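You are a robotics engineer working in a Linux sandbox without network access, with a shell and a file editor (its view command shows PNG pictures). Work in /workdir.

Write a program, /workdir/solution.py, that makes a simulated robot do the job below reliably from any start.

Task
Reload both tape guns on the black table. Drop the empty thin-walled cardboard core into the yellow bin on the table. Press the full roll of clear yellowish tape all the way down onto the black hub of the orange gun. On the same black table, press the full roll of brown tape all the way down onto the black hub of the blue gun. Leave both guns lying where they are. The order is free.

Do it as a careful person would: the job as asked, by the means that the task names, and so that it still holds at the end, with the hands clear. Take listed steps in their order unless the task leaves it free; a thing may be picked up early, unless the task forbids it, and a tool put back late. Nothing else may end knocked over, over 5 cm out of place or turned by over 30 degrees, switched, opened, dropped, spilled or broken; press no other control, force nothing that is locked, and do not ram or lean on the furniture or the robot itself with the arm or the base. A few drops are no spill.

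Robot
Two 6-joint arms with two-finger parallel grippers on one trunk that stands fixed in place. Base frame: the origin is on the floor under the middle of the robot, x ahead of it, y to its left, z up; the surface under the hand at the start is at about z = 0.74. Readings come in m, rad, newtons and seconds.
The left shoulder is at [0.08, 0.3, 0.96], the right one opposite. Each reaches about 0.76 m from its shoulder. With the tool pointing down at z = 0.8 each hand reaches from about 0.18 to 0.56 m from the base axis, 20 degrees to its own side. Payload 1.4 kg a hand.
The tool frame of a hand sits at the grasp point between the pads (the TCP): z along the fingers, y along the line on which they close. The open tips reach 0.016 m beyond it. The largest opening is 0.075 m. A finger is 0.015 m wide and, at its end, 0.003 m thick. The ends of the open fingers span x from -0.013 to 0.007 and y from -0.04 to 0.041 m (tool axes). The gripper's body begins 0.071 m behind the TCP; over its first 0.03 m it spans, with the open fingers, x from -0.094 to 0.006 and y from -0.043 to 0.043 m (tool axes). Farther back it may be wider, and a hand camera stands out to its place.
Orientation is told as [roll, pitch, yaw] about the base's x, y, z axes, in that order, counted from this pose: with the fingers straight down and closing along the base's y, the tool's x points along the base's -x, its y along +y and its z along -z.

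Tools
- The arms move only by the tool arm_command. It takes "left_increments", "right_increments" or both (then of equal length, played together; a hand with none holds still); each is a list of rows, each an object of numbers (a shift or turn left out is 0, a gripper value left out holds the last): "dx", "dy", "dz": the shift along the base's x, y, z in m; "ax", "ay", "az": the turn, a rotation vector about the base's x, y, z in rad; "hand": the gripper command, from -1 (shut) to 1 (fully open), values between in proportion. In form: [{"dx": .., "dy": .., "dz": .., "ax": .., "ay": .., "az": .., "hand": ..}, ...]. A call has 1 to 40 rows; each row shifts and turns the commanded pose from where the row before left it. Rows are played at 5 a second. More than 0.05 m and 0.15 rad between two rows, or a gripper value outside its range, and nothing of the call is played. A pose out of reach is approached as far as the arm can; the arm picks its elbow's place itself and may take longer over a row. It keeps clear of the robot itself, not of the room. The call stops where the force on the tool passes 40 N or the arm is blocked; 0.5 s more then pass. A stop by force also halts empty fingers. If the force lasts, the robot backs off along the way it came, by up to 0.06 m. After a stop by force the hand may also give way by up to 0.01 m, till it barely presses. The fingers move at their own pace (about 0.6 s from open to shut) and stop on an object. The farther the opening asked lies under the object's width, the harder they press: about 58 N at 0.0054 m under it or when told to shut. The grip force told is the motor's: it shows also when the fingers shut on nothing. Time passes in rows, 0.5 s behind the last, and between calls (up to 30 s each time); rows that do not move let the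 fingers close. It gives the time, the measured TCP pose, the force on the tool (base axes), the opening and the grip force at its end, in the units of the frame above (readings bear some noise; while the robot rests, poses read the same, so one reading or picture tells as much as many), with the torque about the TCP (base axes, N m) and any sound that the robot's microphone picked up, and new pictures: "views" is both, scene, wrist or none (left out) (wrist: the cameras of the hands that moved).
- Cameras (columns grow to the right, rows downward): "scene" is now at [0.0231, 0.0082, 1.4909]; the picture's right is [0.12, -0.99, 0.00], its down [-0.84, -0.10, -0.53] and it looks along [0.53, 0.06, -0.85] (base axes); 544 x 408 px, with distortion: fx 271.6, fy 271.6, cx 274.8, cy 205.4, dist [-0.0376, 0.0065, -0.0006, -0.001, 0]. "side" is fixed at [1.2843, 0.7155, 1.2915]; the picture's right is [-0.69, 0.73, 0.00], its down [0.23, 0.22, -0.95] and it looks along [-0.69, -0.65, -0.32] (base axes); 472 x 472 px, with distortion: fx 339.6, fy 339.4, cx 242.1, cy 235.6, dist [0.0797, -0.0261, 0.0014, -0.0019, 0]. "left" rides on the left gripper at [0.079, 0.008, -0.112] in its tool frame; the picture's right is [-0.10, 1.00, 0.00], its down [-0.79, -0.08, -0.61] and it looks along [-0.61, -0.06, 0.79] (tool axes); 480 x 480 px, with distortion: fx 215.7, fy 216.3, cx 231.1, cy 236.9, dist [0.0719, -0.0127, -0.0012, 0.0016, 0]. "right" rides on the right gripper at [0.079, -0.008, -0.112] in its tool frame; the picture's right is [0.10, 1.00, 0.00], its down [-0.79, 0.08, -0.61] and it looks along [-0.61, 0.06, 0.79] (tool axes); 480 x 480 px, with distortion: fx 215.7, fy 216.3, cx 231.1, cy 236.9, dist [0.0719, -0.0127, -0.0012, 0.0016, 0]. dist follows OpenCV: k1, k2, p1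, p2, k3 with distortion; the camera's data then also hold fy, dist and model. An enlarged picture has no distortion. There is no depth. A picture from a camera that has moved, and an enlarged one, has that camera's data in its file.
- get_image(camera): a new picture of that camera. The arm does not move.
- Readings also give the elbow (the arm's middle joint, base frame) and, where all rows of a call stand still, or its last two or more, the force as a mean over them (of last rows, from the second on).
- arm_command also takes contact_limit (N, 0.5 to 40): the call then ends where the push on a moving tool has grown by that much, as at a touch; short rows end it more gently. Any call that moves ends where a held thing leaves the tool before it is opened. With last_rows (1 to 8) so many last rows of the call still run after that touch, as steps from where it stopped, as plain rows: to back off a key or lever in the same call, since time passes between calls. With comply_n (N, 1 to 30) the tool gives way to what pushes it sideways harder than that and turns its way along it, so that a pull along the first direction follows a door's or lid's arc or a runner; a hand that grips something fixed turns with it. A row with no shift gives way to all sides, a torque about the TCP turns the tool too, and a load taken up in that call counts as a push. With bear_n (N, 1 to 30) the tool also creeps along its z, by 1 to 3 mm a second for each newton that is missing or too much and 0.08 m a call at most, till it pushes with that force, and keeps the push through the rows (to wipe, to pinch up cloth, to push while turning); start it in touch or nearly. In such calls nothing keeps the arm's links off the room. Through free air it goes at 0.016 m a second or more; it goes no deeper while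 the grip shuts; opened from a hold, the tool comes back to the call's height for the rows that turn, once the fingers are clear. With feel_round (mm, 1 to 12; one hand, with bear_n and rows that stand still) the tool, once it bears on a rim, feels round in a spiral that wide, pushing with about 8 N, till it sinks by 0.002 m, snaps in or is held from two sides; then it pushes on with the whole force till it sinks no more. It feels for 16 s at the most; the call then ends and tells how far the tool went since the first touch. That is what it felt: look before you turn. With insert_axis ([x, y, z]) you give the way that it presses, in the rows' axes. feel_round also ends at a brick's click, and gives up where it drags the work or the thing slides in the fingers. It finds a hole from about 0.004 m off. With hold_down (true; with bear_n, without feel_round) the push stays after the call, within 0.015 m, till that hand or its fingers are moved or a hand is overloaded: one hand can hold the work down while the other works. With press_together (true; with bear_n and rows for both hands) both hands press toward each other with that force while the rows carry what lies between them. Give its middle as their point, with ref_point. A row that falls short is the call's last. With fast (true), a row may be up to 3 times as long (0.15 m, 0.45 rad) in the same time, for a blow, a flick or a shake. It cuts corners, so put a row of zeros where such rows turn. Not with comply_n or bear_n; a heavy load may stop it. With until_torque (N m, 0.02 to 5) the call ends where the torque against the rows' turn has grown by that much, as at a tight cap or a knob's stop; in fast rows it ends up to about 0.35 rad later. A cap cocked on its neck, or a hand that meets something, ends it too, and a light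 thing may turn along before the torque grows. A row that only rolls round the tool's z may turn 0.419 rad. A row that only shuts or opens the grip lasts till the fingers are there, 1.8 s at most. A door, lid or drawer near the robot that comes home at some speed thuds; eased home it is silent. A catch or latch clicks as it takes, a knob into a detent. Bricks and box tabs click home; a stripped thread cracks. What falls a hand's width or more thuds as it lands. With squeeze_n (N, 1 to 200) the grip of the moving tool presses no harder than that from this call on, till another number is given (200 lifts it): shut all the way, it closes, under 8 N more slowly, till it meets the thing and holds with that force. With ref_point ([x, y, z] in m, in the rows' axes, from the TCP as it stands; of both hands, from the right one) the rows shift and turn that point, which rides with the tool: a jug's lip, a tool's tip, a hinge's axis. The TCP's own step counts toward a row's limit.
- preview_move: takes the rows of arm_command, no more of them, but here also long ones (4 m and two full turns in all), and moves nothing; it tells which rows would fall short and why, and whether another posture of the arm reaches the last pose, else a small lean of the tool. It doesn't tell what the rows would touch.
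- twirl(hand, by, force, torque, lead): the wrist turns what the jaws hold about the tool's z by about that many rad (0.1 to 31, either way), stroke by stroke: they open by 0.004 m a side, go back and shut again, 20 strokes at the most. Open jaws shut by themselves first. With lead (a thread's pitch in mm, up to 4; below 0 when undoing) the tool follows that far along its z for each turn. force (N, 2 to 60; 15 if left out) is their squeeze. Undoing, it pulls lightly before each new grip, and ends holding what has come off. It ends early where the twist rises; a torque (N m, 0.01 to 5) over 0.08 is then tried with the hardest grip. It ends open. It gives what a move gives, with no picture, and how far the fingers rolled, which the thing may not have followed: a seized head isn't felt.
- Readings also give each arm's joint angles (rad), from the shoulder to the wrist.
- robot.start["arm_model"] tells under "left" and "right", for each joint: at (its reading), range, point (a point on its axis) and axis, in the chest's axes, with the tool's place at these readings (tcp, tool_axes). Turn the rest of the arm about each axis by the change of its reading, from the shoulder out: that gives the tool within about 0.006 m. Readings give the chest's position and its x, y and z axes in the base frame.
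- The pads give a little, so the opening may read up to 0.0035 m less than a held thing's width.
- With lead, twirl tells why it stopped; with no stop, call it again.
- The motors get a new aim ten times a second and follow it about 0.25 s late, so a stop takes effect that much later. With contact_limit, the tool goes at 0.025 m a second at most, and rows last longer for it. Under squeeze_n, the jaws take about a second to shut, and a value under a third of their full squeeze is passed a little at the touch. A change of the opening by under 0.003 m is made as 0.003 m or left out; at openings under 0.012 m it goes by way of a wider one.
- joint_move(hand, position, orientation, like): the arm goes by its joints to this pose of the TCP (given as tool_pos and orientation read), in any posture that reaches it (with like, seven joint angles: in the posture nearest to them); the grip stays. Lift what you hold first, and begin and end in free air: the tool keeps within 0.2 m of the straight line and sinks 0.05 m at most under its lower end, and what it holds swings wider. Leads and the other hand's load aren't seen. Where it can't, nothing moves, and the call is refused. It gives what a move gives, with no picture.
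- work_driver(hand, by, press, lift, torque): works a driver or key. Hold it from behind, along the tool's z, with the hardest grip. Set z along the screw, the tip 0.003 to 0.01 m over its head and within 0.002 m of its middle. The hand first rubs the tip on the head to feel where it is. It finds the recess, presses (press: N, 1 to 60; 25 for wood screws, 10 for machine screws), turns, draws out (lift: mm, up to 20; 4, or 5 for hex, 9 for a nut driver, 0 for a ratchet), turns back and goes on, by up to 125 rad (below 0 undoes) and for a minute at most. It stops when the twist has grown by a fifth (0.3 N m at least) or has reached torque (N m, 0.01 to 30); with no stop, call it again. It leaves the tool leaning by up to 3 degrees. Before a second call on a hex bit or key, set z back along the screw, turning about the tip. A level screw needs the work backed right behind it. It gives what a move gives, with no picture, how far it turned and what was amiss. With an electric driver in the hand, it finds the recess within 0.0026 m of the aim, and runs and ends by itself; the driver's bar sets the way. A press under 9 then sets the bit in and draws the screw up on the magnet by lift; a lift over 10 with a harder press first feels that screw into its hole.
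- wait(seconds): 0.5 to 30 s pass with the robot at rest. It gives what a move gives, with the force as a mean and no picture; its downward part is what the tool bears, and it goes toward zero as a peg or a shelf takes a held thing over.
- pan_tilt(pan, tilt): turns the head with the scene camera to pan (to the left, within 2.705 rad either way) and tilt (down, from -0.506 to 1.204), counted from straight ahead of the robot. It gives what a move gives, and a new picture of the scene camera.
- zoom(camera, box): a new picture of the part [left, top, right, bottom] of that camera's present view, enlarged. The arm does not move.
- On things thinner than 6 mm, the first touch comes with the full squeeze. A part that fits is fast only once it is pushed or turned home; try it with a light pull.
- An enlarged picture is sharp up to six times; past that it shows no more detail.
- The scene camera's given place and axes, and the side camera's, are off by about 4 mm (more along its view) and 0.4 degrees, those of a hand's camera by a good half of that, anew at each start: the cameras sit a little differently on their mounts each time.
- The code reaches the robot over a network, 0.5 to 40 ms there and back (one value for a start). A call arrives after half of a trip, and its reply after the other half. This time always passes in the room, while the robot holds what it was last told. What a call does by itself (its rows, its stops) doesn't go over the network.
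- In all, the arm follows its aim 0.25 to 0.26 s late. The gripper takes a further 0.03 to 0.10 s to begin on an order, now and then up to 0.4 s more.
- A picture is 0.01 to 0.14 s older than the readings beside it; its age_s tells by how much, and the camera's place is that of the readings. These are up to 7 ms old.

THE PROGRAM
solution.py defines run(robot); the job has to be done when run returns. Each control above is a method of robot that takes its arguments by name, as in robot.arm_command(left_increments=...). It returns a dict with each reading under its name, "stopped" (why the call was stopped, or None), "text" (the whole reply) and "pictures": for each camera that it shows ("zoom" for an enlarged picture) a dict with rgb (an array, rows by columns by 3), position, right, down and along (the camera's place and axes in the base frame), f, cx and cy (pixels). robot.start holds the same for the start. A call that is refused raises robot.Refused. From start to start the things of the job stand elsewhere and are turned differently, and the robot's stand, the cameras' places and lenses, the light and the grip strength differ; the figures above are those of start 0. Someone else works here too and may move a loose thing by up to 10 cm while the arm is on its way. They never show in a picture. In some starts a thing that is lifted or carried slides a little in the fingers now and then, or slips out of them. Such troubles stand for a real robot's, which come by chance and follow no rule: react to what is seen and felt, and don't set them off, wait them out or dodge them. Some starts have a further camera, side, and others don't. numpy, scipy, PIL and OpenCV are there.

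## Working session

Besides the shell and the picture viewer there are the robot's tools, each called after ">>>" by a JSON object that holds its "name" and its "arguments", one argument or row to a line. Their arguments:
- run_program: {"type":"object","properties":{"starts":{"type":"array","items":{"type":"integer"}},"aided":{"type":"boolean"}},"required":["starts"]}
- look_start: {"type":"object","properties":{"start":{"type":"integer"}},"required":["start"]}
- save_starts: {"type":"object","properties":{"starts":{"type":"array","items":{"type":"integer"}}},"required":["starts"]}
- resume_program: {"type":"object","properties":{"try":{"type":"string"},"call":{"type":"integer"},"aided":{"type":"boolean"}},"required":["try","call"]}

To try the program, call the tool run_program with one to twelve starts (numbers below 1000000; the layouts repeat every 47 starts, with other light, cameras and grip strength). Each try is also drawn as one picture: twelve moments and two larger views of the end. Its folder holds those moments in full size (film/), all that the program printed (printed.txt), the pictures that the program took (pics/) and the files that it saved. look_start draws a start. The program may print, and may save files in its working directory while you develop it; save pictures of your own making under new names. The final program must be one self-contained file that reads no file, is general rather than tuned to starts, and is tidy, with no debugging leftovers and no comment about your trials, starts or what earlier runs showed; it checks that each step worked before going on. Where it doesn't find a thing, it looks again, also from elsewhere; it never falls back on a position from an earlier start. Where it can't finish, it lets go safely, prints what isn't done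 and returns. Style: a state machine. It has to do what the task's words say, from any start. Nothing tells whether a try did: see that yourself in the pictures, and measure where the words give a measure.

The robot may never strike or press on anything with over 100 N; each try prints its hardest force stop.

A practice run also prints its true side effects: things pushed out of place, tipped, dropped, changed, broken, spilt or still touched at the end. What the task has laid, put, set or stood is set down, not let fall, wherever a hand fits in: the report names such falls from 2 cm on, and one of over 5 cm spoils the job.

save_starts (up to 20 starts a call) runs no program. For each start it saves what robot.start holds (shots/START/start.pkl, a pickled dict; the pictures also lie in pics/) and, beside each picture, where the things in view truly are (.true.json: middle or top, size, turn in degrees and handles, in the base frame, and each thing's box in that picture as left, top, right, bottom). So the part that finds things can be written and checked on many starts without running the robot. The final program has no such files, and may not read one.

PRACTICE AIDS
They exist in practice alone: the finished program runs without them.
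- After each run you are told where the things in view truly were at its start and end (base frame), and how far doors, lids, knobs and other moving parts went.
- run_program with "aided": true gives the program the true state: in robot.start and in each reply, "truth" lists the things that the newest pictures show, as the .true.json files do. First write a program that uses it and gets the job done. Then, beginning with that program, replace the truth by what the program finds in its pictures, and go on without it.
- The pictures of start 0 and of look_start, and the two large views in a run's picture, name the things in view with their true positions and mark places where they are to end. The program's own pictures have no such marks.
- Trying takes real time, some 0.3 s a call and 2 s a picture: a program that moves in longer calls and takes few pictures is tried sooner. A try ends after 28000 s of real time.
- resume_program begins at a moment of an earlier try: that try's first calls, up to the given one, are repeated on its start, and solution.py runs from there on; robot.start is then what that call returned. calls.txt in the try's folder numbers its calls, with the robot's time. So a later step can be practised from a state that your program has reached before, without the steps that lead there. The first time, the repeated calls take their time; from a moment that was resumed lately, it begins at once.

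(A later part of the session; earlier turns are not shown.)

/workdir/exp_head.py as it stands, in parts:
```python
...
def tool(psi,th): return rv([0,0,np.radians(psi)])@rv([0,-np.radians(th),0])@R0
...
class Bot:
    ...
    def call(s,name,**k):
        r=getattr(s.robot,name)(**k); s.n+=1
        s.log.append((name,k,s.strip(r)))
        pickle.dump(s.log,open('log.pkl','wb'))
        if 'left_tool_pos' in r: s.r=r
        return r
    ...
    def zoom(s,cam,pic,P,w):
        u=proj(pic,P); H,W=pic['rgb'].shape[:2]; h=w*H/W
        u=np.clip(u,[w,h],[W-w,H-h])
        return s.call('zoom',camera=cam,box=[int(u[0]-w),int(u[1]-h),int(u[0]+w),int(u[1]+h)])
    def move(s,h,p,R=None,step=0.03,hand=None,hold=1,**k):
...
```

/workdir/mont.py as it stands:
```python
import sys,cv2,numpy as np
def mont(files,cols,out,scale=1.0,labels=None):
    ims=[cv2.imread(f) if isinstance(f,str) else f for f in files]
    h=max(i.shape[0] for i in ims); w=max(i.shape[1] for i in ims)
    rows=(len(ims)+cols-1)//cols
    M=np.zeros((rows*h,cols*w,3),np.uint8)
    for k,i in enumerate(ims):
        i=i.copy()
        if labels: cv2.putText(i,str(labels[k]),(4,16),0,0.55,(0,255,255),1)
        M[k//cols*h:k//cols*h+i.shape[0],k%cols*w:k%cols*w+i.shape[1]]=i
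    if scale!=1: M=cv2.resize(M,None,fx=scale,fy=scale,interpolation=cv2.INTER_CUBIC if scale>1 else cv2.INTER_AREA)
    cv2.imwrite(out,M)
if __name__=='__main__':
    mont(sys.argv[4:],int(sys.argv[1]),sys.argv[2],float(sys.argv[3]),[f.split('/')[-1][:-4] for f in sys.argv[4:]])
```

View /workdir/v/b.png

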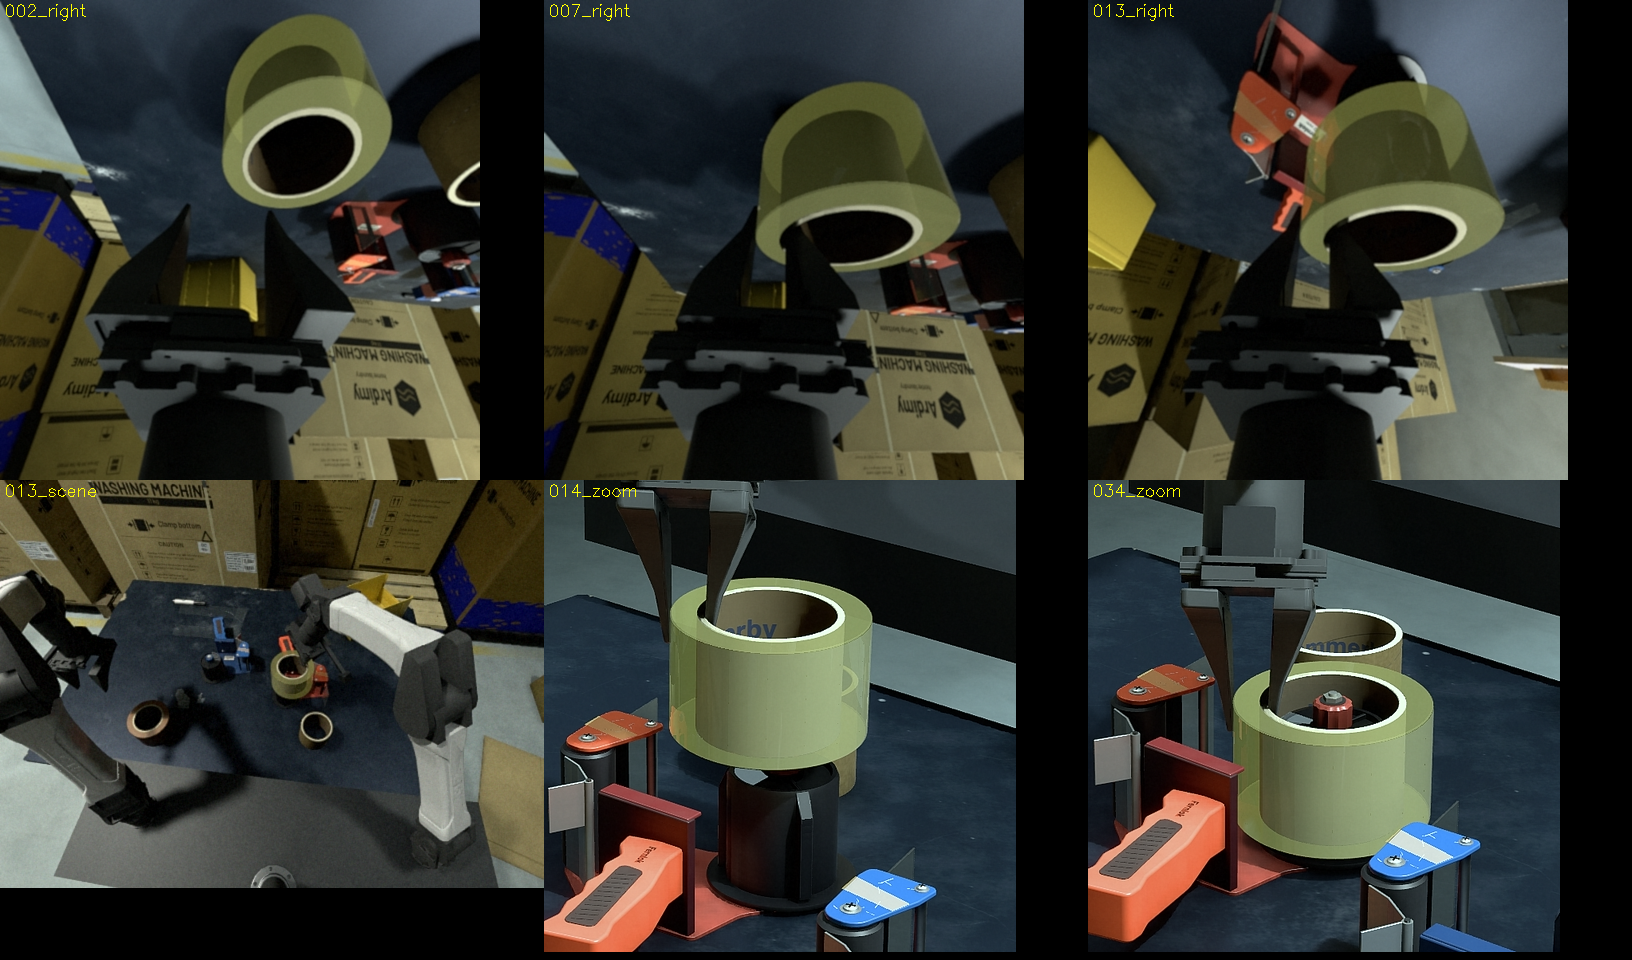

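```bash
cd /workdir; cat exp_head.py > solution.py; cat >> solution.py <<'E'
def run(robot):
    b=Bot(robot); side=b.call('get_image',camera='side')['pictures']['side']
    T={}
    def see(name,P=None,w=40):
        r=b.zoom('side',side,P,w)
        for t in r['truth']:
            T[t['name']]=t
            if t['name'] in (name,'orange tape gun','orange gun hub spring','orange tape gun hub'): print('     ',t['name'],t.get('centre',t.get('top')),t.get('tilt'),t.get('yaw'),t.get('now'))
    name='clear tape roll'; h='right'
    hub=np.array([0.448,0.025,0.746])
    R=tool(40,25); p=np.array([0.4809,-0.0028,0.828]); b.cmd[h]=(p,R)
    b.move(h,p+[-0.004,-0.006,0],R,hand=-0.15,hold=3)
    see(name,hub+[0,0,0.07])
    b.move(h,p+[-0.004,-0.006,0.06],R)
    see(name,hub+[0,0,0.07])
    fw=np.array([np.cos(0.7),np.sin(0.7),0])
    tip=R@[0.005,0,0.016]
    t=hub+[0,0,0.072]-0.026*fw-tip
    b.move(h,t+[0,0,0.05],R,hand=1,views='both')
    see(name,hub+[0,0,0.07])
    for z in (0.02,0.01,0.0,-0.01,-0.02,-0.03,-0.04):
        r=b.move(h,t+[0,0,z],R,step=0.005,views='wrist' if z in (0.02,-0.02) else 'none')
        see(name,hub+[0,0,0.07])
        if r['stopped']: break
    b.move(h,t+[0,0,0.05],R,views='both')
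    see(name,hub+[0,0,0.07])
    r=b.move(h,(0.35,-0.3,0.95),tool(0,20),views='both')
    b.zoom('scene',r['pictures']['scene'],hub+[0,0,0.05],45)
E
```

```text
(no output)
```

>>> {"name": "resume_program", "arguments": {
  "try": "006_start0",
  "call": 26,
  "aided": true
}}

```text
start 0: the program ran to its end; ended at 42 s after 25 calls; force stops 0; side effects: none; picture: runs/007_start0/film.png
truly, at the start (base frame, m): empty tape core middle [0.326, -0.071, 0.776], turned 119.0 degrees; parts bin middle [0.828, -0.247, 0.802], turned 33.0 degrees; clear tape roll middle [0.357, -0.237, 0.776], turned -28.0 degrees; orange tape gun hub top [0.447, 0.022, 0.746], turned -90.0 degrees; brown tape stock roll middle [0.294, 0.394, 0.776], turned 152.0 degrees; blue tape gun hub top [0.51, 0.27, 0.747], turned -90.0 degrees; blue gun brake knob middle [0.51, 0.27, 0.823], turned to 0.0 degrees (shut 0.0, open 180.0); blue gun hub middle [0.51, 0.27, 0.777], turned to -0.1 degrees (shut 0.0, open 360.0); blue gun hub spring middle [0.528, 0.301, 0.778], slid to -0.0 (shut 0.0, open 0.004); blue gun wiper middle [0.509, 0.152, 0.782], turned to -0.0 degrees (shut -20.0, open 50.0); orange gun wiper middle [0.446, -0.096, 0.782], turned to 0.0 degrees (shut -20.0, open 50.0); blue gun roller middle [0.574, 0.172, 0.782], turned to 1.9 degrees (shut 0.0, open 360.0); blue gun tape guide middle [0.601, 0.19, 0.786], turned to -0.2 degrees (shut 0.0, open 38.0); blue tape gun middle [0.6, 0.232, 0.782], turned -90.0 degrees; orange gun roller middle [0.511, -0.076, 0.782], turned to -0.0 degrees (shut 0.0, open 360.0); orange gun hub spring middle [0.465, 0.053, 0.778], slid to -0.0 (shut 0.0, open 0.004)
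truly, at the end (base frame, m): empty tape core middle [0.326, -0.071, 0.776], turned 119.0 degrees; parts bin middle [0.828, -0.247, 0.802], turned 33.0 degrees; clear tape roll middle [0.45, 0.03, 0.782], turned 0.0 degrees; orange tape gun hub top [0.45, 0.03, 0.746], turned -94.0 degrees; brown tape stock roll middle [0.294, 0.394, 0.776], turned 152.0 degrees; blue tape gun hub top [0.51, 0.27, 0.747], turned -90.0 degrees; orange gun wiper middle [0.441, -0.088, 0.782], turned to -0.0 degrees (shut -20.0, open 50.0); orange gun roller middle [0.508, -0.072, 0.782], turned to -0.0 degrees (shut 0.0, open 360.0); blue gun brake knob middle [0.51, 0.27, 0.823], turned to 0.0 degrees (shut 0.0, open 180.0); blue gun hub spring middle [0.528, 0.301, 0.778], slid to -0.0 (shut 0.0, open 0.004); blue gun hub middle [0.51, 0.27, 0.777], turned to -0.1 degrees (shut 0.0, open 360.0); orange gun tape guide middle [0.536, -0.056, 0.786], turned to -0.2 degrees (shut 0.0, open 38.0); orange gun brake knob middle [0.45, 0.03, 0.823], turned to 0.0 degrees (shut 0.0, open 180.0); clear tape end middle [0.393, 0.027, 0.782], turned to 0.0 degrees (shut 0.0, open 140.0); orange gun hub middle [0.45, 0.029, 0.777], turned to 3.9 degrees (shut 0.0, open 360.0); eighth clear tape length middle [0.396, 0.048, 0.782], turned to 0.0 degrees (shut 0.0, open 140.0)
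truly, parts that move: blue gun brake knob turns from 0 (shut) to 180 (open) degrees: 0 at the start, 0 to 0 on the way, 0 at the end; blue gun hub turns from 0 (shut) to 360 (open) degrees: -0.1 at the start, -0.1 to -0.1 on the way, -0.1 at the end; blue gun hub spring slides from 0 (shut) to 4 (open) mm: -0 at the start, -0 to -0 on the way, -0 at the end; blue gun wiper turns from -20 (shut) to 50 (open) degrees: -0 at the start, -0 to -0 on the way, -0 at the end; orange gun wiper turns from -20 (shut) to 50 (open) degrees: 0 at the start, 0 to 0 on the way, -0 at the end; blue gun roller turns from 0 (shut) to 360 (open) degrees: 1.9 at the start, 1.9 to 1.9 on the way, 1.9 at the end; blue gun tape guide turns from 0 (shut) to 38 (open) degrees: -0.2 at the start, -0.2 to -0.2 on the way, -0.2 at the end; orange gun roller turns from 0 (shut) to 360 (open) degrees: -0 at the start, -0 to -0 on the way, -0 at the end
 spring [0.466, 0.056, 0.778] None None 0.0016
10 right cmd [0.4264 0.0068 0.8446] err mm [1.3 1.1 7.9] deg [ 0.63 -0.42  0.38] F [0.9, -0.7, 1.9] T [0.03, 0.1, 0.04] gap 0.0751 0.1 None
      clear tape roll [0.448, 0.028, 0.782] 0 -2.0 None
      orange tape gun hub [0.447, 0.027, 0.746] None -93.0 None
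      orange gun hub spring [0.466, 0.056, 0.778] None None 0.0016
12 right cmd [0.4264 0.0068 0.8346] err mm [0.9 1.6 7.7] deg [ 0.63 -0.42  0.38] F [0.4, 0.5, 2.5] T [-0.03, 0.05, 0.03] gap 0.0751 0.1 None
      clear tape roll [0.448, 0.028, 0.782] 0 -2.0 None
      orange tape gun hub [0.447, 0.027, 0.746] None -93.0 None
      orange gun hub spring [0.466, 0.056, 0.778] None None 0.0016
14 right cmd [0.4264 0.0068 0.8246] err mm [ 3.1  2.2 12.3] deg [ 0.76 -1.06  0.17] F [0.6, -0.2, 3.6] T [-0.08, 0.08, -0.01] gap 0.0751 0.0 None
      clear tape roll [0.448, 0.028, 0.782] 0 0.0 None
      orange tape gun hub [0.447, 0.027, 0.746] None -93.0 None
      orange gun hub spring [0.464, 0.057, 0.778] None None 0.0017
16 right cmd [0.4264 0.0068 0.8146] err mm [ 3.1  2.1 21.4] deg [ 0.91 -1.24  0.17] F [-3.2, -2.7, 7.9] T [-0.09, 0.0, -0.02] gap 0.0751 0.0 None
      clear tape roll [0.448, 0.028, 0.782] 0 0.0 None
      orange tape gun hub [0.447, 0.027, 0.746] None -93.0 None
      orange gun hub spring [0.464, 0.057, 0.778] None None 0.0017
18 right cmd [0.4264 0.0068 0.8046] err mm [ 3.2  2.3 31. ] deg [ 0.94 -1.28  0.17] F [-1.0, -1.0, 13.7] T [-0.21, 0.11, 0.0] gap 0.0751 0.2 None
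      clear tape roll [0.448, 0.028, 0.782] 0 0.0 None
      orange tape gun hub [0.447, 0.027, 0.746] None -93.0 None
      orange gun hub spring [0.464, 0.057, 0.778] None None 0.0016
20 right cmd [0.4264 0.0068 0.7946] err mm [ 5.5  4.9 40.9] deg [ 1.46 -2.05  0.18] F [-1.3, -1.5, 16.3] T [-0.14, 0.16, 0.02] gap 0.0751 0.0 None
      clear tape roll [0.45, 0.03, 0.782] 0 0.0 None
      orange tape gun hub [0.45, 0.029, 0.746] None -94.0 None
      orange gun hub spring [0.467, 0.059, 0.778] None None 0.0016
22 right cmd [0.4264 0.0068 0.8846] err mm [-0.9 -1.4 -7.7] deg [-0.46  0.39  0.23] F [2.6, 1.8, -1.9] T [0.03, -0.02, 0.02] gap 0.0751 0.1 None
      clear tape roll [0.45, 0.03, 0.782] 0 0.0 None
      orange tape gun hub [0.45, 0.03, 0.746] None -94.0 None
      orange gun hub spring [0.467, 0.059, 0.778] None None 0.0016
24 right cmd [ 0.35 -0.3   0.95] err mm [ 1.9 -0.5 -0.8] deg [-0.11 -0.11 -0.04] F [-2.5, 1.1, -1.9] T [-0.05, -0.09, -0.04] gap 0.0751 0.0 None
```

```bash
cd /workdir/runs/007_start0; head -18 printed.txt | cut -c1-200; cd pics; ls *.png | tr '\n' ' '; python3 /workdir/mont.py 3 /workdir/v/b.png 1 $(ls *right.png | tail -5 | head -4) $(ls *zoom.png | tail -3 | sed -n '1p;3p')
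```

```text
2 right cmd [ 0.4769 -0.0088  0.828 ] err mm [ 3.4 -1.6  2. ] deg [-0.84 -0.54 -0.07] F [4.3, 2.2, 1.7] T [-0.08, 0.05, -0.01] gap 0.0316 0.0 None
      clear tape roll [0.448, 0.028, 0.782] 0 -2.0 None
      orange tape gun hub [0.447, 0.027, 0.746] None -93.0 None
      orange gun hub spring [0.465, 0.056, 0.778] None None 0.0017
      orange tape gun [0.536, -0.015, 0.782] 0 -93.0 None
4 right cmd [ 0.4769 -0.0088  0.888 ] err mm [ 2.1 -0.5 -8.1] deg [-0.81  0.39  0.23] F [6.8, 4.1, -0.8] T [-0.06, -0.04, 0.05] gap 0.032 0.0 None
      clear tape roll [0.448, 0.028, 0.782] 0 -2.0 None
      orange tape gun hub [0.447, 0.027, 0.746] None -93.0 None
      orange gun hub spring [0.466, 0.056, 0.778] None None 0.0016
      orange tape gun [0.535, -0.015, 0.782] 0 -93.0 None
6 right cmd [0.4264 0.0068 0.8846] err mm [-0.  -0.  -5.5] deg [-0.49  0.74  0.61] F [4.4, 2.6, 1.0] T [-0.01, 0.04, 0.08] gap 0.0751 0.1 None
      clear tape roll [0.448, 0.028, 0.782] 0 -2.0 None
      orange tape gun hub [0.447, 0.027, 0.746] None -93.0 None
      orange gun hub spring [0.466, 0.056, 0.778] None None 0.0016
8 right cmd [0.4264 0.0068 0.8546] err mm [-0.5 -0.   5.9] deg [ 0.37 -0.19  0.41] F [-0.4, -0.5, 0.7] T [-0.02, 0.05, 0.05] gap 0.0751 0.1 None
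      clear tape roll [0.448, 0.028, 0.782] 0 -2.0 None
      orange tape gun hub [0.447, 0.027, 0.746] None -93.0 None
      orange gun hub spring [0.466, 0.056, 0.778] None None 0.0016
030_right.png 032_side.png 034_zoom.png 036_zoom.png 037_right.png 037_scene.png 038_zoom.png 039_right.png 040_zoom.png 042_zoom.png 044_zoom.png 047_zoom.png 048_right.png 049_zoom.png 051_zoom.png 053_zoom.png 054_right.png 054_scene.png 055_zoom.png 056_right.png 056_scene.png 057_zoom.png 
```

View /workdir/v/b.png

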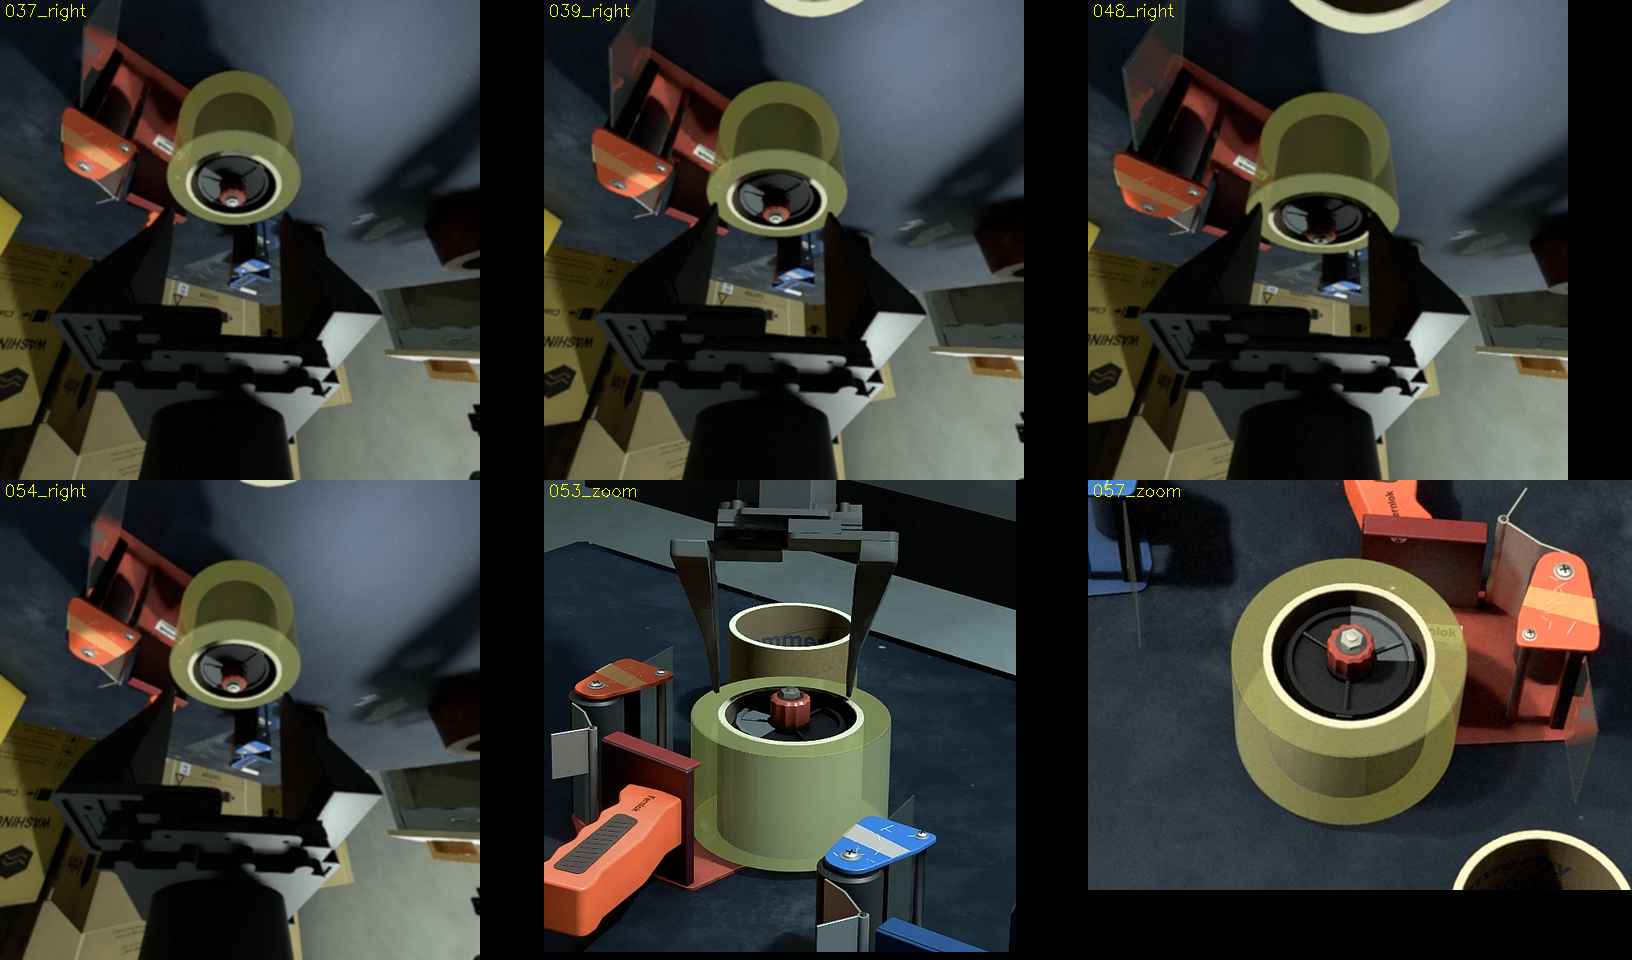

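```bash
cd /workdir; cat exp_head.py > solution.py; cat >> solution.py <<'E'
import builtins
def run(robot):
    b=Bot(robot)
    T={t['name']:t for t in robot.start['truth']}
    L=[dict(dz=0.03)]*3; Rr=list(L)
    n=12
    a=np.linspace(0,1.45,n+1); rad=np.linspace(0.338,0.26,n+1)
    for i in range(n):
        dx=rad[i+1]*np.cos(a[i+1])-rad[i]*np.cos(a[i]); dy=rad[i+1]*np.sin(a[i+1])-rad[i]*np.sin(a[i])
        L.append(dict(dx=dx,dy=dy,az=1.45/n)); Rr.append(dict(dx=dx,dy=-dy,az=-1.45/n))
    r=b.call('arm_command',left_increments=L,right_increments=Rr)
    r=b.call('pan_tilt',pan=0.0,tilt=0.95)
    pic=r['pictures']['scene']
    for t in r['truth']: T[t['name']]=t
    rng=np.random.default_rng(int(abs(robot.start['left_tool_pos'][0])*1e4))
    for n,z,w in (('empty tape core',0.80,45),('clear tape roll',0.80,45),('brown tape stock roll',0.80,45),('orange tape gun hub',0.82,45),('blue tape gun hub',0.82,45),('parts bin',0.80,70)):
        if n in T:
            P=np.array(T[n].get('centre',T[n].get('top'))); P[2]=z
            b.zoom('scene',pic,P+rng.normal(0,0.008,3),w)
E
```

```text
(no output)
```

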